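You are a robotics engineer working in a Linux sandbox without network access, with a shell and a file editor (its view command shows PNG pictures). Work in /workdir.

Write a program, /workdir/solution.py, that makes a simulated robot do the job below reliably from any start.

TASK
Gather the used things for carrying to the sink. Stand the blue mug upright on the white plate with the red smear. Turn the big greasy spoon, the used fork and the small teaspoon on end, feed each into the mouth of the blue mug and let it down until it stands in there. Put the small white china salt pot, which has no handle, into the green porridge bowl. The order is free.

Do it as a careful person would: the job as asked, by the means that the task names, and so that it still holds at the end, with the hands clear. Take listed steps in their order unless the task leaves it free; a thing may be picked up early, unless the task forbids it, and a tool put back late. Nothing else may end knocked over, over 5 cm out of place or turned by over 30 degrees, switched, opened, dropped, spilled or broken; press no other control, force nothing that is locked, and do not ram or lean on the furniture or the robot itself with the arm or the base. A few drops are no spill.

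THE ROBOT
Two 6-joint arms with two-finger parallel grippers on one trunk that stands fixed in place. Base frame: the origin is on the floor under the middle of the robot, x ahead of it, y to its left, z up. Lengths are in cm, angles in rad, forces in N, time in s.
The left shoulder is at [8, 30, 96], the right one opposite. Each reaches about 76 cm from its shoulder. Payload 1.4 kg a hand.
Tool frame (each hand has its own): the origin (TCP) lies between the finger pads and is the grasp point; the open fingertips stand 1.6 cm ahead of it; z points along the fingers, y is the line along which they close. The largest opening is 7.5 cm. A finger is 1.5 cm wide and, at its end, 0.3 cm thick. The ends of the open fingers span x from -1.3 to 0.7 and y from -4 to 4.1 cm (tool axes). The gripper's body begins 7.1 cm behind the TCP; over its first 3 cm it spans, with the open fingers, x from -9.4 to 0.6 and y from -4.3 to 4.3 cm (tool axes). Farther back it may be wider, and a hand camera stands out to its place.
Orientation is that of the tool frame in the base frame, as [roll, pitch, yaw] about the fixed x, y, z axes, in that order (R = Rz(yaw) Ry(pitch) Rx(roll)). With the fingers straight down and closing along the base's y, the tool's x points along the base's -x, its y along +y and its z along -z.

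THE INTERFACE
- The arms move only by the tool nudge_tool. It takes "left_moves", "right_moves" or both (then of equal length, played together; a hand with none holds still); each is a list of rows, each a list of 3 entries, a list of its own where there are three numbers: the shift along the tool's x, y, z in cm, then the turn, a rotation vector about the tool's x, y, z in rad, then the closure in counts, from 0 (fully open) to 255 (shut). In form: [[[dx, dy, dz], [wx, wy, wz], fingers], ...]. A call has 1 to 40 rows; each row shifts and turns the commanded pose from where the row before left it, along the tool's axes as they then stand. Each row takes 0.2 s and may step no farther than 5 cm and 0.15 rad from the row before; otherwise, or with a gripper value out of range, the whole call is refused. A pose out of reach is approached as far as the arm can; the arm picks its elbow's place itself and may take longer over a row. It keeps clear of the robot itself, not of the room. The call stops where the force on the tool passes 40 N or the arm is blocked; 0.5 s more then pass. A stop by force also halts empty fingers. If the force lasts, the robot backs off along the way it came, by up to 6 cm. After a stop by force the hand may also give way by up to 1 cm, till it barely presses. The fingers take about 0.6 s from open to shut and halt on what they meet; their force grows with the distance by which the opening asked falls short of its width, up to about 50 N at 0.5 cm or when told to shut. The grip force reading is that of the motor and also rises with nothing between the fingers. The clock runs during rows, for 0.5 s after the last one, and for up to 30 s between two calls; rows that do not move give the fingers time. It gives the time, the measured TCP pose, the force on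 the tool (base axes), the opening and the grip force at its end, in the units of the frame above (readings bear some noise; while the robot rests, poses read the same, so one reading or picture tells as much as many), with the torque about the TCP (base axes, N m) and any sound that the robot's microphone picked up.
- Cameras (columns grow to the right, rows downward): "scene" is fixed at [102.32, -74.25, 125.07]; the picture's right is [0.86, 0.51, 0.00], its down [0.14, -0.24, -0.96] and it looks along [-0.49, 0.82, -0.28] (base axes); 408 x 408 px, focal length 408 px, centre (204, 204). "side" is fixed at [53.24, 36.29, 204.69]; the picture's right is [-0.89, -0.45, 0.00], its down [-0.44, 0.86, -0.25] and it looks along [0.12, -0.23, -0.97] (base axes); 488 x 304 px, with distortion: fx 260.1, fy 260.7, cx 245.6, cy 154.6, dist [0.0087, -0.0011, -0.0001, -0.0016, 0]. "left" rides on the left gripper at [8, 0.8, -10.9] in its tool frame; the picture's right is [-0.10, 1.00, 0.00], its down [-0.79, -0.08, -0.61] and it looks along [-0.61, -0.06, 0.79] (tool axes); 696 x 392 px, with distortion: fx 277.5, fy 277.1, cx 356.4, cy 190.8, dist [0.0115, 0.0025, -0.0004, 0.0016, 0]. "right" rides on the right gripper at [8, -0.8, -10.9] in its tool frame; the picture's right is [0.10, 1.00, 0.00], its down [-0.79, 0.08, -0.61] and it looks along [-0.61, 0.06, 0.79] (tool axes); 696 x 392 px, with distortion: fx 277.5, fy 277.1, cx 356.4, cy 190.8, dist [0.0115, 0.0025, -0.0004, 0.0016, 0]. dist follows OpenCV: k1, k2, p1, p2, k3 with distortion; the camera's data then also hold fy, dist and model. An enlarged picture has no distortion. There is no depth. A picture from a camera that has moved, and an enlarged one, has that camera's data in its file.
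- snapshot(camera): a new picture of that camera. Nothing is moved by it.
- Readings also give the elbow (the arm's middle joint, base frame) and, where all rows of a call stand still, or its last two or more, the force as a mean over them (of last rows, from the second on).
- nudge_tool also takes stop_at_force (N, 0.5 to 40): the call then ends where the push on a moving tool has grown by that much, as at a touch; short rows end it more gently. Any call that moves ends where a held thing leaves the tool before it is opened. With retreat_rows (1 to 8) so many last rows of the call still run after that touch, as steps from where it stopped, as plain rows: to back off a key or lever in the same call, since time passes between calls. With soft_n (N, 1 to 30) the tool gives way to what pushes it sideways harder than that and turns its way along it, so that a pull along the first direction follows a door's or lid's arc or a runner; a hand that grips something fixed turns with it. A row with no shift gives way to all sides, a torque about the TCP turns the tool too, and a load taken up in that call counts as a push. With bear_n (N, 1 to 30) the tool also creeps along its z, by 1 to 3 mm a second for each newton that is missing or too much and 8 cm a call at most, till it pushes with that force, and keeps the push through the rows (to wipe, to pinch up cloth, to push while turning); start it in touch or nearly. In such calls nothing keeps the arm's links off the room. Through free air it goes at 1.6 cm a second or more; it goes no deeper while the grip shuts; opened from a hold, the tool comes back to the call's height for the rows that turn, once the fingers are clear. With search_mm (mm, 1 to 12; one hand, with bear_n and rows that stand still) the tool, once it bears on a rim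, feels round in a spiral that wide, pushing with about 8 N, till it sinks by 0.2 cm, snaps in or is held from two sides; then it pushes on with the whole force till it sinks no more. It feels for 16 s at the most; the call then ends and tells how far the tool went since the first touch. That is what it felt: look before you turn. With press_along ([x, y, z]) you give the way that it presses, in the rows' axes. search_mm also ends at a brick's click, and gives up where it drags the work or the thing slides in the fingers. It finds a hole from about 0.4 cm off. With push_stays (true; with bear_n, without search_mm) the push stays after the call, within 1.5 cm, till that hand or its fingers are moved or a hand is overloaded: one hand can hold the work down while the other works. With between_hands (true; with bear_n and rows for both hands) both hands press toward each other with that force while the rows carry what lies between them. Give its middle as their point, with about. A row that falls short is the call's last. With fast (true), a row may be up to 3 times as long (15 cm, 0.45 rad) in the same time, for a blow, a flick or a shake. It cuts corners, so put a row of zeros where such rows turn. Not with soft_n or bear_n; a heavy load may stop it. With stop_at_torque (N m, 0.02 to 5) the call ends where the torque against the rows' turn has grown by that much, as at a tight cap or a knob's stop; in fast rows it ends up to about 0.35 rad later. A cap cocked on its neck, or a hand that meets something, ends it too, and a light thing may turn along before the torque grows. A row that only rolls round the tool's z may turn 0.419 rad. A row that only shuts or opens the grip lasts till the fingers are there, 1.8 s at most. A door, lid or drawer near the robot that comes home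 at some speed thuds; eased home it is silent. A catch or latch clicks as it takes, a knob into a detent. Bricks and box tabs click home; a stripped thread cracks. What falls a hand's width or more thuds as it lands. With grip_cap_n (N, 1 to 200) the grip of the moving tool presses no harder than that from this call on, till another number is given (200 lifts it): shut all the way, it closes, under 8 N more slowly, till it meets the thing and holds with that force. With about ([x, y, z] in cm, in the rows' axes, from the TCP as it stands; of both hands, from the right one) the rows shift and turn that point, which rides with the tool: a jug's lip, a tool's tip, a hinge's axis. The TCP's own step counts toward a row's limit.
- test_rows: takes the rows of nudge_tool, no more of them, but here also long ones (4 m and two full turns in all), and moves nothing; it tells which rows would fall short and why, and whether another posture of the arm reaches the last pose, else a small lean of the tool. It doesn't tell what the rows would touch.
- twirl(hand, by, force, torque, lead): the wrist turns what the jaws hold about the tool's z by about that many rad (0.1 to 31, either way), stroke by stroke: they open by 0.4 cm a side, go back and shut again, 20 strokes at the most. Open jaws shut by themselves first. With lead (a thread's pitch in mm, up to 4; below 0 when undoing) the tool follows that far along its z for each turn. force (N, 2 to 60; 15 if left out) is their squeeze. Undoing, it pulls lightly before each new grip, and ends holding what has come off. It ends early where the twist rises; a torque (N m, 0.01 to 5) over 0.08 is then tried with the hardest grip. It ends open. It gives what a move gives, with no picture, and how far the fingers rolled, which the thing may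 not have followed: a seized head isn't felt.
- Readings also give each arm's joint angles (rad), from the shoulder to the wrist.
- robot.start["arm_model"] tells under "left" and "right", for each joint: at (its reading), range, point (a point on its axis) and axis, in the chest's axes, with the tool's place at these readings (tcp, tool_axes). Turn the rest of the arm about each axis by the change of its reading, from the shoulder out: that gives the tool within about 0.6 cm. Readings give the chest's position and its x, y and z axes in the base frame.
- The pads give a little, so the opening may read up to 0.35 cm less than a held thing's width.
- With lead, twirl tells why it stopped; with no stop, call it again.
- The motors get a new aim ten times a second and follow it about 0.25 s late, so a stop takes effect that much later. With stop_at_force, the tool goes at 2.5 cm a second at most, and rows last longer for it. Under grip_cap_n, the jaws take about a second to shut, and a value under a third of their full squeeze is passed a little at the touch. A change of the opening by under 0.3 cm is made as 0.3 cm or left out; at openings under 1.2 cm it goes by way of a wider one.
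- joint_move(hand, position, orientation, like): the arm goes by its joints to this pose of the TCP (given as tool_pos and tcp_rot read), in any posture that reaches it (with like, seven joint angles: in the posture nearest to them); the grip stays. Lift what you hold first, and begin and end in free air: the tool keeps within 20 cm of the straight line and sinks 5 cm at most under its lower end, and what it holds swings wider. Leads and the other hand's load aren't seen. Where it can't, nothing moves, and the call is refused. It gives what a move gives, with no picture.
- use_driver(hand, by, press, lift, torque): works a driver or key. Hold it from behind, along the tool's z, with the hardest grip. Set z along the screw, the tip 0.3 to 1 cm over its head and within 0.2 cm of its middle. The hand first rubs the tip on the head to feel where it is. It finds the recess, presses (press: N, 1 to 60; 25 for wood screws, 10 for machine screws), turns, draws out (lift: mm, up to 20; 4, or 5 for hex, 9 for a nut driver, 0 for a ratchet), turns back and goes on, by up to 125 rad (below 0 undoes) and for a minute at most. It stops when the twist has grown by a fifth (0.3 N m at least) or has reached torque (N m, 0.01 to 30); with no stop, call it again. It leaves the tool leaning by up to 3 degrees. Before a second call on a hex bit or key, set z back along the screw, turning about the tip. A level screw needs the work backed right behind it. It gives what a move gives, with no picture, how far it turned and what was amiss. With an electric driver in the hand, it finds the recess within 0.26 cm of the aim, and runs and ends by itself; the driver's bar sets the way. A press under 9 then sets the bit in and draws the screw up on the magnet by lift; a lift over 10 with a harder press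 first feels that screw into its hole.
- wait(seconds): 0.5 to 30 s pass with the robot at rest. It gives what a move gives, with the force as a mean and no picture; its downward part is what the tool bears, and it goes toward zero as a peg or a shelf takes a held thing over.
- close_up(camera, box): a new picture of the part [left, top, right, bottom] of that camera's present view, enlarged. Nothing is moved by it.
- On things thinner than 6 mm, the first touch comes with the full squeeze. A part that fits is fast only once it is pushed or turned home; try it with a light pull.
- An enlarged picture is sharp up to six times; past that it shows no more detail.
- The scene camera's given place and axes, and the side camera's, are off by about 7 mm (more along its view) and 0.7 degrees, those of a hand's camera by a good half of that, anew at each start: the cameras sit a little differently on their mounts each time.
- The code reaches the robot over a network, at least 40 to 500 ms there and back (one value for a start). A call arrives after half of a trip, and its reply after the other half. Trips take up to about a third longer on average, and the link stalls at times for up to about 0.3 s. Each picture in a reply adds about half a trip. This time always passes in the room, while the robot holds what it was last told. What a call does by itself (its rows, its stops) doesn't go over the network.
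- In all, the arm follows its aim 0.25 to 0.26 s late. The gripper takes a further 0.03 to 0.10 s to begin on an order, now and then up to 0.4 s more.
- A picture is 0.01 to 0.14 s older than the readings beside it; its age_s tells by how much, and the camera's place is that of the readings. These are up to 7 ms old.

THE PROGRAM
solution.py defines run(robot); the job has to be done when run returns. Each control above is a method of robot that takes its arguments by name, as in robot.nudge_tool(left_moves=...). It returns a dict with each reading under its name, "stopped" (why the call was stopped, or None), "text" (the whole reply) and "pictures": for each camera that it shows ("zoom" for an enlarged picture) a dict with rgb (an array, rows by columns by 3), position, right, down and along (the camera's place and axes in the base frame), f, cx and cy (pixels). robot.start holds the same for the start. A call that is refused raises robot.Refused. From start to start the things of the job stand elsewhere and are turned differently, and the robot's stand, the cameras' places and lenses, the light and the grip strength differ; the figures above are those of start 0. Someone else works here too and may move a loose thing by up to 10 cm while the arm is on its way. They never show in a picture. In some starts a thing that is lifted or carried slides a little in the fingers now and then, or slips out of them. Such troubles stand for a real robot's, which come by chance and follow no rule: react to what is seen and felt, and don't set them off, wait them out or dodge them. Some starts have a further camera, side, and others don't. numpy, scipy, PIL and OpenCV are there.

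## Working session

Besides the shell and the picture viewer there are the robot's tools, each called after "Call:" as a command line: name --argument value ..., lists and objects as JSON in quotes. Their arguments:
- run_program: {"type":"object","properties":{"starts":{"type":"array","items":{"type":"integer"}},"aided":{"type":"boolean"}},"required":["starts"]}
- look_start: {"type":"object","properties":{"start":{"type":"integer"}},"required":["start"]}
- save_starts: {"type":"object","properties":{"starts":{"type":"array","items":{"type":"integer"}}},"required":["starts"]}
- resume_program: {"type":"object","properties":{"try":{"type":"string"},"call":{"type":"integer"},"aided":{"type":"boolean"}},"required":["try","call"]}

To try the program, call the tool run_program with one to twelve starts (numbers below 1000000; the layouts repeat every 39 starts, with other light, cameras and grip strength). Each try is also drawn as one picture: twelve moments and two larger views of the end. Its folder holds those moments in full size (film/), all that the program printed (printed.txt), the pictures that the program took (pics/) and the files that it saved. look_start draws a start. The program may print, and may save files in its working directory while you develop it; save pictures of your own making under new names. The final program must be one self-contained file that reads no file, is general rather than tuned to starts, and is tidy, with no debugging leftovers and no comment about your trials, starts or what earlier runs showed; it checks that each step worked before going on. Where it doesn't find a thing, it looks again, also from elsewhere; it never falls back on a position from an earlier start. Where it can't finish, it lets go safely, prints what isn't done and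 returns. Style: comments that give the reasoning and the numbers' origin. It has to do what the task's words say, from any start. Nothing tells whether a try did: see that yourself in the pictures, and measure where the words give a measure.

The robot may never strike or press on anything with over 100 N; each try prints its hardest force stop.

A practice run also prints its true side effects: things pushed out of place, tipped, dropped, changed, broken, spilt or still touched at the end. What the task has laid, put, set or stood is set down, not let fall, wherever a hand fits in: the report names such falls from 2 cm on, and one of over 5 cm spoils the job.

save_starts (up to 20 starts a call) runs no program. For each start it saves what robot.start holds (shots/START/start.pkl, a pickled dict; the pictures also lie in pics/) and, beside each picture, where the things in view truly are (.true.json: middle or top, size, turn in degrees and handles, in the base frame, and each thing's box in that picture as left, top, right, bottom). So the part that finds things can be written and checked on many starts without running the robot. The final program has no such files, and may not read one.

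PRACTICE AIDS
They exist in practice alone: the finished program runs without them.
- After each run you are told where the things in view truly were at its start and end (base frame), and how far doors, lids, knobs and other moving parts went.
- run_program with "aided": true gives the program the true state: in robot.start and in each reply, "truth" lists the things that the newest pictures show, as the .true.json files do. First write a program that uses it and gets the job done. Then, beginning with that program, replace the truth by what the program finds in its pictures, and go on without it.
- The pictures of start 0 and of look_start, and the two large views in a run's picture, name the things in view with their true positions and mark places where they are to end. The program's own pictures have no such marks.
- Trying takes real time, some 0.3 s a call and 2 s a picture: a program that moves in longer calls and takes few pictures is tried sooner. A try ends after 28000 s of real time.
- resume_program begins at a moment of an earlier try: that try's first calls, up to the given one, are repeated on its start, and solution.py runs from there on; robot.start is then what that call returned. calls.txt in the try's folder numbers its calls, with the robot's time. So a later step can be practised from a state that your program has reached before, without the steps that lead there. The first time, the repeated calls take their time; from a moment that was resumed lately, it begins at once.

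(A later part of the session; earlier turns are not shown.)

Call:
run_program --starts '[194,163,166,192,193,198,183,195,168,174,177,187]' --aided true

```text
start 194: the program ran to its end; ended at 446 s after 225 calls; force stops 0; side effects: none; picture: runs/028_start194/film.png
truly, at the start (base frame, cm): used mug middle [41.7, -76.7, 94.7], turned -90.0 degrees; used side plate middle [50.9, -36.8, 91.0], turned -135.0 degrees; greasy spoon middle [38.7, -46.3, 90.9], turned -55.0 degrees; mug dirty top [41.7, -75.0, 90.7], turned -90.0 degrees; teaspoon middle [20.5, -59.1, 90.7], turned 76.0 degrees; used fork middle [59.0, -18.1, 91.1], turned 122.0 degrees; china salt pot middle [63.5, -4.1, 93.7], turned -179.0 degrees; porridge bowl middle [82.2, -25.2, 93.4], turned -26.0 degrees; top drawer middle [25.4, -70.1, 77.4], slid to 0.0 (shut 0.0, open 42.0); dish brush middle [19.2, -82.9, 92.0], turned -131.0 degrees
truly, at the end (base frame, cm): used mug middle [53.0, -37.8, 95.4], turned -38.0 degrees; used side plate middle [50.9, -36.8, 91.0], turned -135.0 degrees; greasy spoon middle [53.0, -39.1, 99.1], turned 122.0 degrees; mug dirty top [51.6, -36.7, 91.3], turned -38.0 degrees; teaspoon middle [53.0, -36.7, 97.7], turned 141.0 degrees; used fork middle [53.5, -38.5, 99.4], turned 135.0 degrees; china salt pot middle [82.7, -25.2, 94.5], turned 174.0 degrees; porridge bowl middle [82.2, -25.2, 93.4], turned -26.0 degrees
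truly, parts that move: top drawer slides from 0 (shut) to 420 (open) mm: 0 at the start, 0 to 0 on the way, 0 at the end; kettle switch turns from 0 (shut) to 14 (open) degrees: 0 at the start, 0 to 0 on the way, 0 at the end; dial turns from 0 (shut) to 355 (open) degrees: 0 at the start, 0 to 0 on the way, 0 at the end; kettle lid turns from 0 (shut) to 82 (open) degrees: -0 at the start, -0 to -0 on the way, -0 at the end; kitchen scale tare button slides from 0 (shut) to 2 (open) mm: -0 at the start, -0 to -0 on the way, -0 at the end; blender speed dial turns from 0 (shut) to 120 (open) degrees: 0 at the start, 0 to 0 on the way, 0 at the end; second drawer slides from 0 (shut) to 420 (open) mm: 0 at the start, 0 to 0 on the way, 0 at the end

start 163: the program ran to its end; ended at 433 s after 226 calls; force stops 0; side effects: none; picture: runs/028_start163/film.png
truly, at the start (base frame, cm): used mug middle [68.1, -14.0, 94.7], turned -76.0 degrees; used side plate middle [47.0, 25.0, 91.0], turned -90.0 degrees; greasy spoon middle [44.2, -0.9, 90.9], turned 99.0 degrees; mug dirty top [67.7, -12.3, 90.7], turned -76.0 degrees; teaspoon middle [32.6, -6.2, 90.7], turned -90.0 degrees; used fork middle [44.3, 44.5, 91.1], turned -90.0 degrees; china salt pot middle [33.3, 57.2, 93.7], turned -38.0 degrees; porridge bowl middle [57.2, 53.6, 93.4], turned -90.0 degrees; mug of coffee middle [64.0, 36.5, 94.7], turned -120.0 degrees; dish brush middle [57.2, -30.0, 92.0], turned -86.0 degrees
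truly, at the end (base frame, cm): used mug middle [48.4, 26.1, 95.4], turned 22.0 degrees; used side plate middle [47.0, 25.0, 91.0], turned -90.0 degrees; greasy spoon middle [49.6, 26.1, 99.4], turned -173.0 degrees; mug dirty top [46.8, 25.4, 91.3], turned 22.0 degrees; teaspoon middle [46.4, 24.9, 98.4], turned -144.0 degrees; used fork middle [49.4, 25.2, 99.4], turned 173.0 degrees; china salt pot middle [57.1, 53.6, 94.5], turned -76.0 degrees; porridge bowl middle [57.2, 53.6, 93.4], turned -90.0 degrees; dish brush middle [57.2, -30.0, 92.0], turned -86.0 degrees
truly, parts that move: dial turns from 0 (shut) to 355 (open) degrees: 0 at the start, 0 to 0 on the way, 0 at the end; blender speed dial turns from 0 (shut) to 120 (open) degrees: 0 at the start, 0 to 0 on the way, 0 at the end; kitchen scale tare button slides from 0 (shut) to 2 (open) mm: -0 at the start, -0 to -0 on the way, -0 at the end; kettle switch turns from 0 (shut) to 14 (open) degrees: 0 at the start, 0 to 0 on the way, 0 at the end; kettle lid turns from 0 (shut) to 82 (open) degrees: -0 at the start, -0 to -0 on the way, -0 at the end; top drawer slides from 0 (shut) to 420 (open) mm: 0 at the start, 0 to 0 on the way, 0 at the end; spray bottle trigger turns from 0 (shut) to 20 (open) degrees: -0 at the start, -0 to -0 on the way, -0 at the end; second drawer slides from 0 (shut) to 420 (open) mm: 0 at the start, 0 to 0 on the way, 0 at the end

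start 166: the program ran to its end; ended at 557 s after 265 calls; force stops 0; side effects: none; picture: runs/028_start166/film.png
truly, at the start (base frame, cm): used mug middle [65.8, -23.9, 94.7], turned 110.0 degrees; used side plate middle [47.3, 6.8, 91.0], turned -171.0 degrees; greasy spoon middle [46.5, -16.6, 90.9], turned 94.0 degrees; mug dirty top [66.4, -25.6, 90.7], turned 110.0 degrees; teaspoon middle [55.8, -14.2, 90.7], turned -92.0 degrees; used fork middle [54.3, 29.5, 91.1], turned -90.0 degrees; china salt pot middle [45.5, 50.9, 93.7], turned -58.0 degrees; porridge bowl middle [70.4, 40.5, 93.4], turned 144.0 degrees; top drawer middle [62.5, -31.6, 77.4], slid to 0.0 (shut 0.0, open 42.0); dish brush middle [67.2, -45.0, 92.0], turned -86.0 degrees; second drawer middle [62.4, -31.6, 60.9], slid to 0.0 (shut 0.0, open 42.0); right crockery cupboard door middle [42.7, 16.5, 49.0], turned to 0.0 degrees (shut 0.0, open 90.0)
truly, at the end (base frame, cm): used mug middle [46.8, 8.7, 95.4], turned 131.0 degrees; used side plate middle [47.3, 6.8, 91.0], turned -171.0 degrees; greasy spoon middle [50.8, 8.5, 99.3], turned -174.0 degrees; mug dirty top [48.0, 7.3, 91.3], turned 131.0 degrees; teaspoon middle [48.8, 8.0, 97.8], turned -174.0 degrees; used fork middle [50.5, 6.3, 99.4], turned 160.0 degrees; china salt pot middle [70.5, 40.2, 94.5], turned -78.0 degrees; porridge bowl middle [70.4, 40.5, 93.4], turned 143.0 degrees
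truly, parts that move: top drawer slides from 0 (shut) to 420 (open) mm: 0 at the start, 0 to 0 on the way, 0 at the end; second drawer slides from 0 (shut) to 420 (open) mm: 0 at the start, 0 to 0 on the way, 0 at the end; right crockery cupboard door turns from 0 (shut) to 90 (open) degrees: 0 at the start, 0 to 0 on the way, 0 at the end; kitchen scale tare button slides from 0 (shut) to 2 (open) mm: -0 at the start, -0 to -0 on the way, -0 at the end; dial turns from 0 (shut) to 355 (open) degrees: 0 at the start, 0 to 0 on the way, 0 at the end; blender speed dial turns from 0 (shut) to 120 (open) degrees: 0 at the start, 0 to 0 on the way, 0 at the end; kettle switch turns from 0 (shut) to 14 (open) degrees: 0 at the start, 0 to 0 on the way, 0 at the end

start 192: the program ran to its end; ended at 986 s after 497 calls; force stops 0; side effects: none; picture: runs/028_start192/film.png
truly, at the start (base frame, cm): used mug middle [73.3, -34.8, 94.7], turned 132.0 degrees; used side plate middle [62.0, -10.0, 91.0], turned -90.0 degrees; greasy spoon middle [52.5, -37.3, 90.9], turned 177.0 degrees; mug dirty top [74.5, -36.1, 90.7], turned 132.0 degrees; teaspoon middle [53.1, -46.7, 90.7], turned 161.0 degrees; used fork middle [59.3, 9.5, 91.1], turned -90.0 degrees; china salt pot middle [51.3, 11.2, 93.7], turned 162.0 degrees; porridge bowl middle [80.0, 25.1, 93.4], turned -180.0 degrees; kitchen scale tare button middle [74.7, 42.1, 91.9], slid to -0.0 (shut 0.0, open 0.2); left crockery cupboard door middle [47.7, 41.2, 49.0], turned to 0.0 degrees (shut 0.0, open 100.0); top drawer middle [67.5, -51.6, 77.4], slid to 0.0 (shut 0.0, open 42.0)
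truly, at the end (base frame, cm): used mug middle [61.5, -8.3, 95.4], turned 136.0 degrees; used side plate middle [62.0, -10.0, 91.0], turned -90.0 degrees; greasy spoon middle [65.6, -9.6, 99.0], turned -166.0 degrees; mug dirty top [62.8, -9.5, 91.3], turned 136.0 degrees; teaspoon middle [63.4, -8.1, 97.7], turned 164.0 degrees; used fork middle [64.3, -7.1, 99.6], turned -110.0 degrees; china salt pot middle [79.2, 24.8, 94.5], turned 154.0 degrees; porridge bowl middle [80.0, 25.1, 93.4], turned -180.0 degrees
truly, parts that move: kitchen scale tare button slides from 0 (shut) to 2 (open) mm: -0 at the start, -0 to -0 on the way, -0 at the end; left crockery cupboard door turns from 0 (shut) to 100 (open) degrees: 0 at the start, 0 to 0 on the way, 0 at the end; top drawer slides from 0 (shut) to 420 (open) mm: 0 at the start, 0 to 0 on the way, 0 at the end; kettle switch turns from 0 (shut) to 14 (open) degrees: 0 at the start, 0 to 0 on the way, 0 at the end; dial turns from 0 (shut) to 355 (open) degrees: 0 at the start, 0 to 0 on the way, 0 at the end; blender speed dial turns from 0 (shut) to 120 (open) degrees: 0 at the start, 0 to 0 on the way, 0 at the end; kettle lid turns from 0 (shut) to 82 (open) degrees: -0 at the start, -0 to -0 on the way, -0 at the end; second drawer slides from 0 (shut) to 420 (open) mm: 0 at the start, 0 to 0 on the way, 0 at the end
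Setback: the right arm was stopped: stopped in row 7 (right hand): the held thing left the tool; the commanded pose is now the measured one.
Setback: the right arm was stopped: stopped in row 6 (right hand): the held thing left the tool; the commanded pose is now the measured one.
Setback: the right arm was stopped: stopped in row 6 (right hand): the held thing left the tool; the commanded pose is now the measured one.
Setback: the right arm was stopped: stopped in row 2 (right hand): the held thing left the tool; the commanded pose is now the measured one.
Setback: the teaspoon does not go down far enough.

start 193: the program ran to its end; ended at 541 s after 262 calls; force stops 0; side effects: none; picture: runs/028_start193/film.png
truly, at the start (base frame, cm): used mug middle [67.3, -16.2, 94.7], turned -158.0 degrees; used side plate middle [57.0, 10.0, 91.0], turned -90.0 degrees; greasy spoon middle [48.0, -7.7, 90.9], turned 0.0 degrees; mug dirty top [69.0, -15.5, 90.7], turned -158.0 degrees; teaspoon middle [46.0, -23.6, 90.7], turned 145.0 degrees; used fork middle [54.0, 27.4, 91.1], turned -178.0 degrees; china salt pot middle [51.4, 48.4, 93.7], turned 32.0 degrees; porridge bowl middle [68.8, 41.0, 93.4], turned 136.0 degrees; top drawer middle [62.5, -31.6, 77.4], slid to 0.0 (shut 0.0, open 42.0); dish brush middle [67.2, -45.0, 92.0], turned -86.0 degrees; second drawer middle [62.4, -31.6, 60.9], slid to 0.0 (shut 0.0, open 42.0); right crockery cupboard door middle [42.7, 16.5, 49.0], turned to 0.0 degrees (shut 0.0, open 90.0); mug of coffee middle [74.0, 21.5, 94.7], turned -120.0 degrees
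truly, at the end (base frame, cm): used mug middle [56.9, 8.7, 95.4], turned -115.0 degrees; used side plate middle [57.0, 10.0, 91.0], turned -90.0 degrees; greasy spoon middle [60.5, 11.2, 99.1], turned -173.0 degrees; mug dirty top [57.7, 10.3, 91.3], turned -115.0 degrees; teaspoon middle [58.4, 11.3, 97.5], turned -160.0 degrees; used fork middle [60.4, 10.1, 99.5], turned -178.0 degrees; china salt pot middle [68.7, 41.0, 94.5], turned 56.0 degrees; porridge bowl middle [68.8, 41.0, 93.4], turned 136.0 degrees
truly, parts that move: top drawer slides from 0 (shut) to 420 (open) mm: 0 at the start, 0 to 0 on the way, 0 at the end; second drawer slides from 0 (shut) to 420 (open) mm: 0 at the start, 0 to 0 on the way, 0 at the end; right crockery cupboard door turns from 0 (shut) to 90 (open) degrees: 0 at the start, 0 to 0 on the way, 0 at the end; kitchen scale tare button slides from 0 (shut) to 2 (open) mm: -0 at the start, -0 to -0 on the way, -0 at the end; kettle switch turns from 0 (shut) to 14 (open) degrees: 0 at the start, 0 to 0 on the way, 0 at the end; dial turns from 0 (shut) to 355 (open) degrees: 0 at the start, 0 to 0 on the way, 0 at the end; blender speed dial turns from 0 (shut) to 120 (open) degrees: 0 at the start, 0 to 0 on the way, 0 at the end; kettle lid turns from 0 (shut) to 82 (open) degrees: -0 at the start, -0 to -0 on the way, -0 at the end

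start 198: the program ran to its end; ended at 979 s after 440 calls; force stops 0; side effects: none; picture: runs/028_start198/film.png
truly, at the start (base frame, cm): used mug middle [79.9, -17.4, 94.7], turned -17.0 degrees; used side plate middle [57.0, 15.0, 91.0], turned -90.0 degrees; greasy spoon middle [46.0, -6.0, 90.9], turned 162.0 degrees; mug dirty top [78.2, -16.9, 90.7], turned -17.0 degrees; teaspoon middle [46.6, -19.6, 90.7], turned -129.0 degrees; used fork middle [52.8, 34.7, 91.1], turned 170.0 degrees; china salt pot middle [45.2, 56.4, 93.7], turned 28.0 degrees; porridge bowl middle [73.1, 45.5, 93.4], turned 76.0 degrees; top drawer middle [62.5, -26.6, 77.4], slid to 0.0 (shut 0.0, open 42.0); dish brush middle [67.2, -40.0, 92.0], turned -86.0 degrees; second drawer middle [62.4, -26.6, 60.9], slid to 0.0 (shut 0.0, open 42.0); right crockery cupboard door middle [42.7, 21.5, 49.0], turned to 0.0 degrees (shut 0.0, open 90.0); mug of coffee middle [74.0, 26.5, 94.7], turned -120.0 degrees
truly, at the end (base frame, cm): used mug middle [58.5, 13.7, 95.4], turned -58.0 degrees; used side plate middle [57.0, 15.0, 91.0], turned -90.0 degrees; greasy spoon middle [60.0, 16.9, 99.2], turned -153.0 degrees; mug dirty top [57.6, 15.3, 91.3], turned -58.0 degrees; teaspoon middle [58.4, 15.6, 97.7], turned -157.0 degrees; used fork middle [60.1, 16.1, 99.4], turned -164.0 degrees; china salt pot middle [73.2, 45.4, 94.5], turned 28.0 degrees; porridge bowl middle [73.1, 45.5, 93.4], turned 77.0 degrees
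truly, parts that move: top drawer slides from 0 (shut) to 420 (open) mm: 0 at the start, 0 to 0 on the way, 0 at the end; second drawer slides from 0 (shut) to 420 (open) mm: 0 at the start, 0 to 0 on the way, 0 at the end; right crockery cupboard door turns from 0 (shut) to 90 (open) degrees: 0 at the start, 0 to 0 on the way, 0 at the end; kitchen scale tare button slides from 0 (shut) to 2 (open) mm: -0 at the start, -0 to -0 on the way, -0 at the end; blender speed dial turns from 0 (shut) to 120 (open) degrees: 0 at the start, 0 to 0 on the way, 0 at the end; dial turns from 0 (shut) to 355 (open) degrees: 0 at the start, 0 to 0 on the way, 0 at the end; kettle switch turns from 0 (shut) to 14 (open) degrees: 0 at the start, 0 to 0 on the way, 0 at the end; spray bottle trigger turns from 0 (shut) to 20 (open) degrees: -0 at the start, -0 to -0 on the way, -0 at the end
Setback: the left arm was stopped: stopped in row 6 (left hand): the held thing left the tool; the commanded pose is now the measured one.
Setback: the big spoon is not where it was.

start 183: the program ran to its end; ended at 1267 s after 466 calls; force stops 0; side effects: salt pot is still touched; picture: runs/028_start183/film.png
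truly, at the start (base frame, cm): used mug middle [65.1, -58.5, 94.7], turned -63.0 degrees; used side plate middle [47.0, -35.0, 91.0], turned -90.0 degrees; greasy spoon middle [33.6, -56.3, 90.9], turned -82.0 degrees; mug dirty top [64.3, -56.9, 90.7], turned -63.0 degrees; teaspoon middle [47.4, -59.9, 90.7], turned -95.0 degrees; used fork middle [37.0, -16.8, 91.1], turned -158.0 degrees; china salt pot middle [40.3, -1.8, 93.7], turned 89.0 degrees; porridge bowl middle [67.5, -3.6, 93.4], turned -20.0 degrees; kitchen scale tare button middle [59.7, 17.1, 91.9], slid to -0.0 (shut 0.0, open 0.2); kitchen scale middle [68.0, 23.0, 90.9], turned -87.0 degrees
truly, at the end (base frame, cm): used mug middle [48.4, -36.4, 95.4], turned -58.0 degrees; used side plate middle [47.0, -35.0, 91.0], turned -90.0 degrees; greasy spoon middle [49.2, -37.2, 99.3], turned 128.0 degrees; mug dirty top [47.5, -34.9, 91.3], turned -58.0 degrees; teaspoon middle [48.2, -35.3, 97.8], turned 164.0 degrees; used fork middle [49.5, -36.7, 99.5], turned 140.0 degrees; china salt pot middle [10.6, 15.8, 8.1], turned 47.0 degrees; porridge bowl middle [67.6, -3.6, 93.4], turned -21.0 degrees
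truly, parts that move: kitchen scale tare button slides from 0 (shut) to 2 (open) mm: -0 at the start, -0 to -0 on the way, -0 at the end; blender speed dial turns from 0 (shut) to 120 (open) degrees: 0 at the start, 0 to 0 on the way, 0 at the end; dial turns from 0 (shut) to 355 (open) degrees: 0 at the start, 0 to 0 on the way, 0 at the end; kettle switch turns from 0 (shut) to 14 (open) degrees: 0 at the start, 0 to 0 on the way, 0 at the end; kettle lid turns from 0 (shut) to 82 (open) degrees: -0 at the start, -0 to -0 on the way, -0 at the end; top drawer slides from 0 (shut) to 420 (open) mm: 0 at the start, 0 to 0 on the way, 0 at the end
Setback: the right arm was stopped: stopped in row 9 (right hand): the held thing left the tool; the commanded pose is now the measured one.
Setback: the salt pot is not where it was.
Setback: the salt pot is not where it was.
Setback: the salt pot is not where it was.
Setback: the salt pot is not where it was.
Setback: the salt pot is not where it was.
Setback: the salt pot is not where it was.
Setback: the salt pot is not where it was.
Setback: the salt pot is not where it was.
Not done: the salt pot has not been put into the green bowl.

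start 195: the program ran to its end; ended at 788 s after 383 calls; force stops 0; side effects: none; picture: runs/028_start195/film.png
truly, at the start (base frame, cm): used mug middle [82.9, -24.7, 94.7], turned -112.0 degrees; used side plate middle [61.4, 12.7, 91.0], turned 90.0 degrees; greasy spoon middle [47.8, -11.0, 90.9], turned 73.0 degrees; mug dirty top [83.6, -23.0, 90.7], turned -112.0 degrees; teaspoon middle [60.7, -21.6, 90.7], turned 33.0 degrees; used fork middle [53.3, 34.3, 91.1], turned 110.0 degrees; china salt pot middle [55.0, 52.6, 93.7], turned 94.0 degrees; porridge bowl middle [79.5, 40.0, 93.4], turned -87.0 degrees; top drawer middle [67.5, -31.6, 77.4], slid to 0.0 (shut 0.0, open 42.0); dish brush middle [72.2, -45.0, 92.0], turned -86.0 degrees; second drawer middle [67.4, -31.6, 60.9], slid to 0.0 (shut 0.0, open 42.0); mug of coffee middle [79.0, 21.5, 94.7], turned -120.0 degrees; right crockery cupboard door middle [47.7, 16.5, 49.0], turned to 0.0 degrees (shut 0.0, open 90.0)
truly, at the end (base frame, cm): used mug middle [62.4, 11.4, 95.4], turned -58.0 degrees; used side plate middle [61.4, 12.7, 91.0], turned 90.0 degrees; greasy spoon middle [64.0, 12.4, 99.0], turned -178.0 degrees; mug dirty top [61.4, 12.9, 91.3], turned -58.0 degrees; teaspoon middle [62.4, 13.3, 97.4], turned -162.0 degrees; used fork middle [64.0, 11.7, 99.5], turned 147.0 degrees; china salt pot middle [79.0, 40.0, 94.5], turned 24.0 degrees; porridge bowl middle [79.5, 40.0, 93.4], turned -87.0 degrees
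truly, parts that move: top drawer slides from 0 (shut) to 420 (open) mm: 0 at the start, 0 to 0 on the way, 0 at the end; second drawer slides from 0 (shut) to 420 (open) mm: 0 at the start, 0 to 0 on the way, 0 at the end; right crockery cupboard door turns from 0 (shut) to 90 (open) degrees: 0 at the start, 0 to 0 on the way, 0 at the end; kitchen scale tare button slides from 0 (shut) to 2 (open) mm: -0 at the start, -0 to -0 on the way, -0 at the end; blender speed dial turns from 0 (shut) to 120 (open) degrees: 0 at the start, 0 to 0 on the way, 0 at the end; dial turns from 0 (shut) to 355 (open) degrees: 0 at the start, 0 to 0 on the way, 0 at the end; spray bottle trigger turns from 0 (shut) to 20 (open) degrees: -0 at the start, -0 to -0 on the way, -0 at the end; kettle switch turns from 0 (shut) to 14 (open) degrees: 0 at the start, 0 to 0 on the way, 0 at the end
Setback: the right arm was stopped: stopped in row 2 (right hand): the held thing left the tool; the commanded pose is now the measured one.

start 168: the program ran to its end; ended at 573 s after 286 calls; force stops 0; side effects: none; picture: runs/028_start168/film.png
truly, at the start (base frame, cm): used mug middle [70.0, 41.6, 94.7], turned -85.0 degrees; used side plate middle [40.3, 47.4, 91.0], turned -45.0 degrees; greasy spoon middle [49.5, 33.7, 90.9], turned 41.0 degrees; mug dirty top [69.9, 43.4, 90.7], turned -85.0 degrees; teaspoon middle [59.9, 18.3, 90.7], turned 121.0 degrees; used fork middle [18.0, 66.8, 91.1], turned -32.0 degrees; china salt pot middle [10.7, 57.3, 93.7], turned 20.0 degrees; porridge bowl middle [26.2, 84.4, 93.4], turned -88.0 degrees; mug of coffee middle [44.2, 67.5, 94.7], turned -75.0 degrees; dial middle [49.5, 79.2, 94.8], turned to 0.0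 degrees (shut 0.0, open 355.0); kitchen timer middle [49.5, 79.2, 91.7], turned -45.0 degrees
truly, at the end (base frame, cm): used mug middle [40.7, 45.9, 95.4], turned -88.0 degrees; used side plate middle [40.3, 47.4, 91.0], turned -45.0 degrees; greasy spoon middle [40.8, 50.7, 99.3], turned -108.0 degrees; mug dirty top [40.6, 47.7, 91.3], turned -88.0 degrees; teaspoon middle [40.6, 48.9, 98.0], turned -114.0 degrees; used fork middle [41.8, 50.1, 99.4], turned -119.0 degrees; china salt pot middle [26.3, 84.3, 94.5], turned -41.0 degrees; porridge bowl middle [26.2, 84.4, 93.4], turned -88.0 degrees; mug of coffee middle [44.2, 67.5, 94.7], turned -75.0 degrees
truly, parts that move: dial turns from 0 (shut) to 355 (open) degrees: 0 at the start, 0 to 0 on the way, 0 at the end; kettle switch turns from 0 (shut) to 14 (open) degrees: 0 at the start, 0 to 0 on the way, 0 at the end; kitchen scale tare button slides from 0 (shut) to 2 (open) mm: -0 at the start, -0 to -0 on the way, -0 at the end; blender speed dial turns from 0 (shut) to 120 (open) degrees: 0 at the start, 0 to 0 on the way, 0 at the end; kettle lid turns from 0 (shut) to 82 (open) degrees: -0 at the start, -0 to -0 on the way, -0 at the end; top drawer slides from 0 (shut) to 420 (open) mm: 0 at the start, 0 to 0 on the way, 0 at the end; second drawer slides from 0 (shut) to 420 (open) mm: 0 at the start, 0 to 0 on the way, 0 at the end
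Setback: the left arm was stopped: stopped in row 7 (left hand): the held thing left the tool; the commanded pose is now the measured one.

start 174: the program ran to its end; ended at 531 s after 261 calls; force stops 0; side effects: none; picture: runs/028_start174/film.png
truly, at the start (base frame, cm): used mug middle [66.0, -22.0, 94.7], turned 38.0 degrees; used side plate middle [54.6, 10.1, 91.0], turned -178.0 degrees; greasy spoon middle [53.5, -4.7, 90.9], turned -178.0 degrees; mug dirty top [64.6, -23.1, 90.7], turned 38.0 degrees; teaspoon middle [45.2, -17.8, 90.7], turned 10.0 degrees; used fork middle [46.1, 26.6, 91.1], turned 161.0 degrees; china salt pot middle [49.3, 41.9, 93.7], turned -166.0 degrees; porridge bowl middle [73.9, 41.9, 93.4], turned 160.0 degrees; top drawer middle [62.5, -31.6, 77.4], slid to 0.0 (shut 0.0, open 42.0); dish brush middle [67.2, -45.0, 92.0], turned -86.0 degrees; second drawer middle [62.4, -31.6, 60.9], slid to 0.0 (shut 0.0, open 42.0); right crockery cupboard door middle [42.7, 16.5, 49.0], turned to 0.0 degrees (shut 0.0, open 90.0); mug of coffee middle [74.0, 21.5, 94.7], turned -120.0 degrees
truly, at the end (base frame, cm): used mug middle [54.4, 12.2, 95.4], turned 89.0 degrees; used side plate middle [54.6, 10.1, 91.0], turned -178.0 degrees; greasy spoon middle [57.2, 10.9, 99.1], turned -162.0 degrees; mug dirty top [54.4, 10.4, 91.3], turned 89.0 degrees; teaspoon middle [55.3, 11.0, 97.5], turned -156.0 degrees; used fork middle [57.1, 10.0, 99.5], turned 164.0 degrees; china salt pot middle [73.6, 42.8, 94.5], turned -172.0 degrees; porridge bowl middle [73.9, 41.9, 93.4], turned 160.0 degrees
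truly, parts that move: top drawer slides from 0 (shut) to 420 (open) mm: 0 at the start, 0 to 0 on the way, 0 at the end; second drawer slides from 0 (shut) to 420 (open) mm: 0 at the start, 0 to 0 on the way, 0 at the end; right crockery cupboard door turns from 0 (shut) to 90 (open) degrees: 0 at the start, 0 to 0 on the way, 0 at the end; blender speed dial turns from 0 (shut) to 120 (open) degrees: 0 at the start, 0 to 0 on the way, 0 at the end; kitchen scale tare button slides from 0 (shut) to 2 (open) mm: -0 at the start, -0 to -0 on the way, -0 at the end; kettle switch turns from 0 (shut) to 14 (open) degrees: 0 at the start, 0 to 0 on the way, 0 at the end; dial turns from 0 (shut) to 355 (open) degrees: 0 at the start, 0 to 0 on the way, 0 at the end; kettle lid turns from 0 (shut) to 82 (open) degrees: -0 at the start, -0 to -0 on the way, -0 at the end

start 177: the program ran to its end; ended at 783 s after 386 calls; force stops 0; side effects: none; picture: runs/028_start177/film.png
truly, at the start (base frame, cm): used mug middle [69.7, -18.5, 94.7], turned -63.0 degrees; used side plate middle [57.0, 0.0, 91.0], turned -90.0 degrees; greasy spoon middle [44.6, -17.9, 90.9], turned -151.0 degrees; mug dirty top [68.9, -16.9, 90.7], turned -63.0 degrees; teaspoon middle [55.4, -36.8, 90.7], turned -45.0 degrees; used fork middle [47.7, 16.8, 91.1], turned 175.0 degrees; china salt pot middle [46.5, 30.2, 93.7], turned -93.0 degrees; porridge bowl middle [71.7, 37.0, 93.4], turned -132.0 degrees; top drawer middle [62.5, -41.6, 77.4], slid to 0.0 (shut 0.0, open 42.0); second drawer middle [62.4, -41.6, 60.9], slid to 0.0 (shut 0.0, open 42.0)
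truly, at the end (base frame, cm): used mug middle [59.3, -0.7, 95.4], turned -42.0 degrees; used side plate middle [57.0, 0.0, 91.0], turned -90.0 degrees; greasy spoon middle [60.7, 0.0, 99.1], turned 168.0 degrees; mug dirty top [57.9, 0.5, 91.3], turned -42.0 degrees; teaspoon middle [58.7, 0.7, 97.6], turned 177.0 degrees; used fork middle [60.7, 0.8, 99.5], turned 173.0 degrees; china salt pot middle [72.1, 37.3, 94.5], turned -105.0 degrees; porridge bowl middle [71.7, 37.0, 93.4], turned -132.0 degrees
truly, parts that move: top drawer slides from 0 (shut) to 420 (open) mm: 0 at the start, 0 to 0 on the way, 0 at the end; second drawer slides from 0 (shut) to 420 (open) mm: 0 at the start, 0 to 0 on the way, 0 at the end; kitchen scale tare button slides from 0 (shut) to 2 (open) mm: -0 at the start, -0 to -0 on the way, -0 at the end; blender speed dial turns from 0 (shut) to 120 (open) degrees: 0 at the start, 0 to 0 on the way, 0 at the end; dial turns from 0 (shut) to 355 (open) degrees: 0 at the start, 0 to 0 on the way, 0 at the end; kettle switch turns from 0 (shut) to 14 (open) degrees: 0 at the start, 0 to 0 on the way, 0 at the end; kettle lid turns from 0 (shut) to 82 (open) degrees: -0 at the start, -0 to -0 on the way, -0 at the end; right crockery cupboard door turns from 0 (shut) to 90 (open) degrees: 0 at the start, 0 to 0 on the way, 0 at the end
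Setback: the big spoon is not where it was.
Setback: the big spoon does not go down far enough.
Setback: the big spoon is not where it was.

start 187: the program ran to its end; ended at 577 s after 291 calls; force stops 0; side effects: none; picture: runs/028_start187/film.png
truly, at the start (base frame, cm): used mug middle [65.2, -12.4, 94.7], turned -159.0 degrees; used side plate middle [47.0, 15.0, 91.0], turned -90.0 degrees; greasy spoon middle [38.4, -8.7, 90.9], turned -175.0 degrees; mug dirty top [66.9, -11.8, 90.7], turned -159.0 degrees; teaspoon middle [39.9, -17.4, 90.7], turned 178.0 degrees; used fork middle [39.0, 34.4, 91.1], turned -37.0 degrees; china salt pot middle [32.5, 50.5, 93.7], turned -4.0 degrees; porridge bowl middle [60.9, 49.0, 93.4], turned 64.0 degrees; mug of coffee middle [64.0, 26.5, 94.7], turned -120.0 degrees; dish brush middle [57.2, -40.0, 92.0], turned -86.0 degrees; top drawer middle [52.5, -26.6, 77.4], slid to 0.0 (shut 0.0, open 42.0)
truly, at the end (base frame, cm): used mug middle [46.8, 13.9, 95.4], turned -110.0 degrees; used side plate middle [47.0, 15.0, 91.0], turned -90.0 degrees; greasy spoon middle [50.0, 16.7, 99.0], turned -152.0 degrees; mug dirty top [47.4, 15.6, 91.3], turned -110.0 degrees; teaspoon middle [48.3, 15.8, 97.7], turned -149.0 degrees; used fork middle [49.5, 17.4, 99.5], turned -143.0 degrees; china salt pot middle [61.4, 49.2, 94.5], turned -43.0 degrees; porridge bowl middle [60.9, 49.0, 93.4], turned 64.0 degrees; dish brush middle [57.2, -40.0, 92.0], turned -86.0 degrees
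truly, parts that move: top drawer slides from 0 (shut) to 420 (open) mm: 0 at the start, 0 to 0 on the way, 0 at the end; blender speed dial turns from 0 (shut) to 120 (open) degrees: 0 at the start, 0 to 0 on the way, 0 at the end; kitchen scale tare button slides from 0 (shut) to 2 (open) mm: -0 at the start, -0 to -0 on the way, -0 at the end; dial turns from 0 (shut) to 355 (open) degrees: 0 at the start, 0 to 0 on the way, 0 at the end; kettle switch turns from 0 (shut) to 14 (open) degrees: 0 at the start, 0 to 0 on the way, 0 at the end; kettle lid turns from 0 (shut) to 82 (open) degrees: -0 at the start, -0 to -0 on the way, -0 at the end; second drawer slides from 0 (shut) to 420 (open) mm: 0 at the start, 0 to 0 on the way, 0 at the end
Setback: the fork is not where it was.
Setback: the fork does not stay put in the hand.
```

```bash
cd /workdir/dev; cat lg; ./lg 028_start183 0 200 'settle\|withdraw' | cut -c1-220 | head -90
```

```text
#!/bin/bash
# lg run from to : terse log between line numbers
sed -n "${2:-1},${3:-999}p" /workdir/runs/$1*/log.txt | grep -v -e 'watch(' -e 'CHECKPOINT' -e 'plan_slide.*\[0. 0. 0.\]' -e ' put_in(.*) $' -e ' pick_up(.*) $' ${4:+-e "$4"} | sed -E 's/settle\([^)]*\)/settle/; s/plan_homing\(([a-z]*)[^)]*\) -> \(([0-9.]*) \[[^]]*\]/plan_homing(\1) \2/; s/measure_load\([^)]*\)\)/measure_load/; s/ +/ /g' | cut -c1-200sed: -e expression #1, char 6: invalid usage of line address 0
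```

View /workdir/runs/028_start183/film.png

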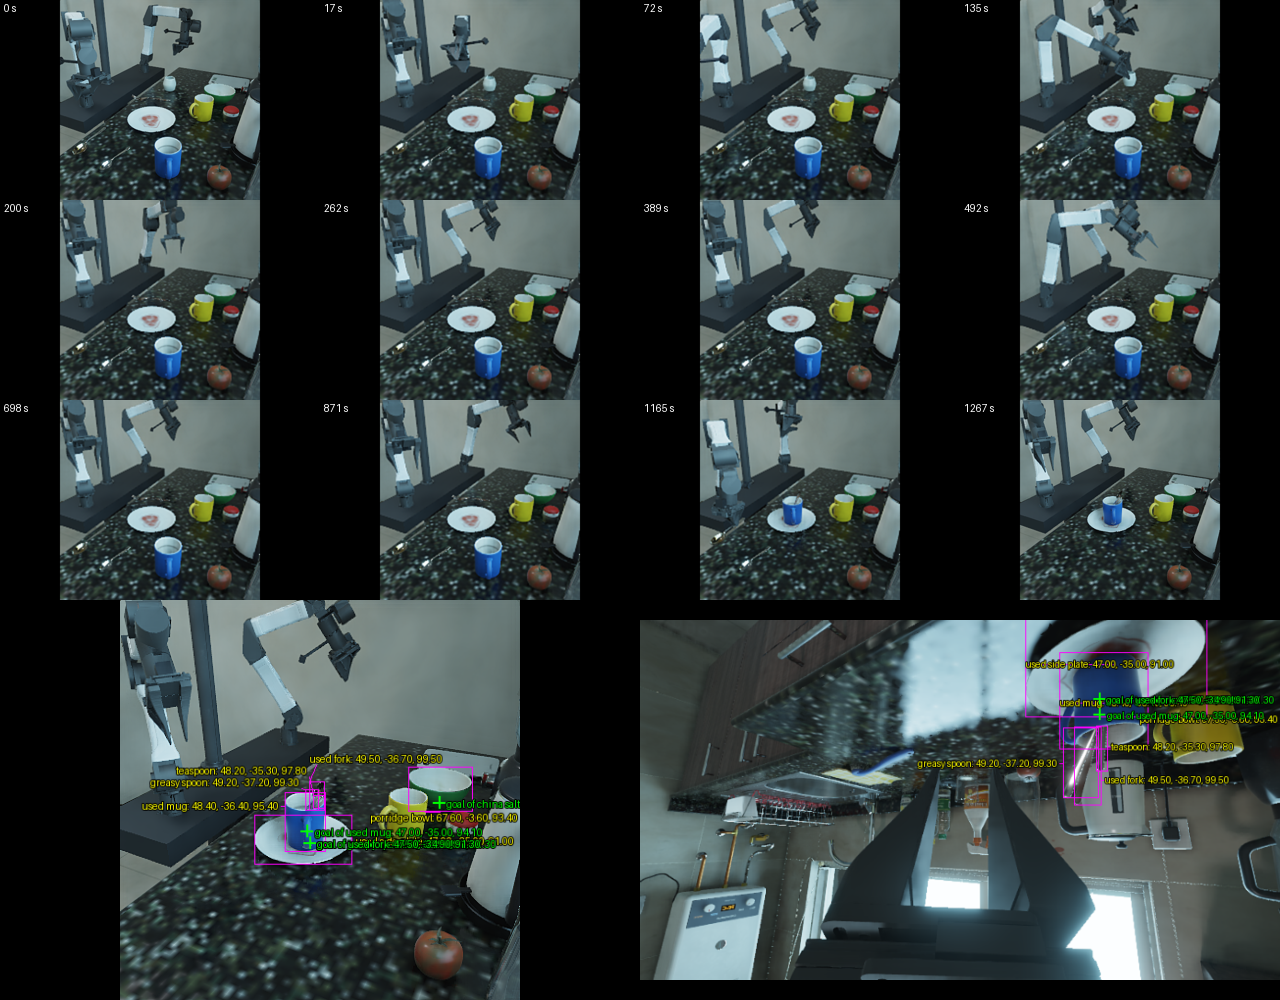

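```bash
cd /workdir/dev; ./lg 028_start183 1 95 'withdraw' | cut -c1-200; cat tr.py
```

```text
 presence plate [45.13 -33.28 90.00 y0 t0.0] 0.14 sc:0.14 ERR [-1.9 1.7 0. ] y-90.0 t0
 presence plate [46.66 -34.68 90.00 y0 t0.0] 0.59 ERR [-0.3 0.3 0. ] y-90.0 t0
 presence plate [69.08 24.78 90.00 y0 t0.0] 0.19 ERR [22.1 59.8 0. ] y-90.0 t0
 presence blue mug [63.89 -56.51 90.00 y-60 t0.0] 0.46 ERR [-0.3 0.3 0. ] y-63.0 t0
 presence blue mug [2.93 -41.72 90.00 y152 t0.0] 0.11 ERR [-63.8 17.7 0. ] y-63.0 t0
 presence green bowl [67.02 -3.40 90.00 y0 t0.0] 0.57 ERR [-0.5 0.2 0. ] y-20.0 t0
 presence green bowl [67.01 -3.40 90.00 y0 t0.0] 0.58 ERR [-0.5 0.2 0. ] y-20.0 t0
 presence salt pot [39.63 -1.70 90.00 y0 t0.0] 0.59 ERR [-0.7 0.1 0. ] y89.0 t0
 presence salt pot [86.37 -35.76 90.00 y0 t0.0] 0.17 ERR [ 46.1 -34. 0. ] y89.0 t0
 presence yellow mug [64.31 -21.71 90.00 y-116 t0.0] 0.56 ERR [-0.5 0.1 0. ] y-120.0 t0
 presence yellow mug [2.84 -41.72 90.00 y152 t0.0] 0.11 ERR [-62.8 -17.3 0. ] y-120.0 t0
0-35 survey() {plate:[46.66 -34.68 90.00 y0 t0.0] blue mug:[63.89 -56.51 90.00 y-60 t0.0] green bowl:[67.02 -3.40 90.00 y0 t0.0] salt pot:[39.63 -1.70 90.00 y0 t0.0] yellow mug:[64.31 -21.71 90.00 y-1
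35-35 plan_grasp(salt pot) -> (right [39.19 -1.78 95.87 y-170 t118.0]) 
 presence salt pot [39.44 -1.28 89.84 y0 t0.0] 0.63 sc:0.59 le:0.66 ERR [-0.9 0.5 -0.2] y89.0 t0
 41-41 settle off [ 0.16 -0.1 -0.14] 0.3
 presence salt pot [39.59 -1.81 89.86 y0 t0.0] 0.49 sc:0.58 le:0.60 ri:0.37 ERR [-0.7 -0. -0.1] y89.0 t0
 44-44 settle off [0.2 0.01 0. ] 0.3
 45-46 settle off [ 0.04 0.02 -0.24] 0.2
 47-47 settle off [-0. -0.08 0.18] 0.2
 48-48 settle off [-0.01 0.13 0.07] 0.5
 35-49 take_hold(right salt pot BellyHold [39.19 -1.78 95.87 y-170 t118.0]) 
 50-51 settle off [-0.18 -0.06 -0.23] 0.9
 presence salt pot [39.37 -1.67 92.59 y1 t1.0] 0.41 sc:0.53 le:0.60 ri:0.27 ERR [-0.7 0.1 -0.1] y89.0 t1
 presence salt pot [39.38 -1.70 92.66 y0 t1.5] 0.4 sc:0.50 le:0.58 ri:0.27 ERR [-0.6 0.1 -0. ] y89.0 t1
 54-54 measure_load grasp p[5.08 0.05 3.19] r[ 10. -117. -6.] gap 6.47
 54-54 plan_homing(right) 1.63 [66.82 -3.44 91.13 y16 t6.7] [66.67 -3.48 100.13 y16 t6.7]) 
 !! 56 stopped in row 9 (right hand): the held thing left the tool; the commanded pose is now the measured one ['stopped in row 9 (right hand): the held thing left the tool; the commanded pose is now 
54 put_in(right) SETBACK the right arm was stopped: stopped in row 9 (right hand): the held thing left the tool; the commanded pose is now the measured one
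PRINT Setback: the right arm was stopped: stopped in row 9 (right hand): the held thing left the tool; the commanded pose is now the measured one.
56-61 recover() 
 presence salt pot [65.45 2.44 93.76 y-21 t79.4] 0.28 ERR [ 58.2 -14.7 86.3] y46.0 t104
 presence salt pot [65.53 2.51 93.65 y-22 t78.8] 0.29 ERR [ 58.3 -14.7 86.3] y46.0 t104
 presence salt pot [65.86 2.64 94.16 y-29 t82.0] 0.37 ERR [ 58.4 -15. 86.6] y46.0 t104
 presence salt pot [65.95 2.64 94.21 y-29 t83.5] 0.37 ERR [ 58.6 -14.9 86.5] y46.0 t104
61-91 seek(salt pot) 
91-91 plan_grasp(salt pot) -> (left [67.20 2.02 94.85 y171 t120.2]) 
 presence salt pot [65.04 1.07 94.42 y-36 t82.0] 0.22 sc:0.09 le:0.31 ri:0.21 ERR [ 57.4 -16.9 86.8] y46.0 t104
 91 take_hold(left salt pot BellyHold [67.20 2.02 94.85 y171 t120.2]) SETBACK the salt pot is not where it was
91 pick_up(left salt pot [67.20 2.02 94.85 y171 t120.2]) SETBACK the salt pot is not where it was
PRINT Setback: the salt pot is not where it was.
97-99 recover() 
 presence salt pot [69.61 -9.32 93.59 y61 t79.2] 0.23 ERR [ 60.8 -22. 86.2] y46.0 t104
 presence salt pot [56.41 16.66 92.92 y10 t79.4] 0.31 ERR [49.4 1.5 85.5] y46.0 t104
 presence salt pot [57.06 17.35 92.05 y3 t79.0] 0.34 ERR [50.1 1.8 84.7] y46.0 t104
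 presence salt pot [56.96 17.30 92.13 y5 t81.6] 0.36 ERR [50. 1.8 84.6] y46.0 t104
99-129 seek(salt pot) 
129-129 plan_grasp(salt pot) -> (left [59.36 17.48 92.29 y-177 t138.4]) 
 presence salt pot [57.57 17.29 91.89 y6 t79.0] 0.12 sc:0.09 le:0.09 ri:0.19 ERR [50.6 1.9 84.5] y46.0 t104
 129 take_hold(left salt pot BellyHold [59.36 17.48 92.29 y-177 t138.4]) SETBACK the salt pot is not where it was
129 pick_up(left salt pot [59.36 17.48 92.29 y-177 t138.4]) SETBACK the salt pot is not where it was
PRINT Setback: the salt pot is not where it was.
135-137 recover() 
 presence salt pot [56.44 16.40 92.87 y8 t77.0] 0.23 ERR [49.4 1.1 85.6] y46.0 t104
 presence salt pot [56.50 16.55 93.29 y3 t81.8] 0.23 ERR [49.6 0.9 85.7] y46.0 t104
 presence salt pot [56.43 16.72 92.67 y9 t77.7] 0.37 ERR [49.4 1.5 85.4] y46.0 t104
 presence salt pot [56.37 17.25 92.54 y1 t79.1] 0.33 ERR [49.4 1.5 85.1] y46.0 t104
137-165 seek(salt pot) 
165-165 plan_grasp(salt pot) -> (left [58.63 17.06 93.02 y-171 t139.2]) 
 presence salt pot [57.89 16.48 92.97 y6 t77.7] 0.13 sc:0.13 le:0.10 ri:0.17 ERR [50.9 1. 85.7] y46.0 t104
 165 take_hold(left salt pot BellyHold [58.63 17.06 93.02 y-171 t139.2]) SETBACK the salt pot is not where it was
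165 pick_up(left salt pot [58.63 17.06 93.02 y-171 t139.2]) SETBACK the salt pot is not where it was
PRINT Setback: the salt pot is not where it was.
171-173 recover() 
 presence salt pot [59.48 14.54 91.81 y88 t73.4] 0.32 ERR [49. 2.3 84.8] y46.0 t104
 presence salt pot [56.26 17.36 92.78 y-0 t77.3] 0.29 ERR [49.3 1.5 85.5] y46.0 t104
173-184 seek(salt pot) 
184-184 plan_grasp(salt pot) -> (left [59.46 19.84 94.06 y-96 t157.1]) 
"""tr.py run thing from to arm: truth and readings per call"""
from rp import *
d,name,a,b,an=sys.argv[1:6]; a,b=int(a),int(b); w=job(d,a); arm=[x for x in w.arms if x.name==an][0]
last=None
for n in range(a,b+1):
    goto(w,n); nm,k,r=entry(w,n); t=[t for t in r.get('truth') or [] if t['name']==name]
    rows=k.get(an+'_moves')
    if nm=='nudge_tool' and not rows: continue
    print(n,nm[:5],k.get('camera',''),len(rows) if rows else '',ps(arm.pose),'gap %.2f gf %.0f'%(arm.gap,arm.reading('grip_force')),np.array(arm.reading('contact_force')).round(), (t[0]['centre'],t[0]['yaw'],t[0]['tilt']) if t else '', r.get('stopped') or '')
```

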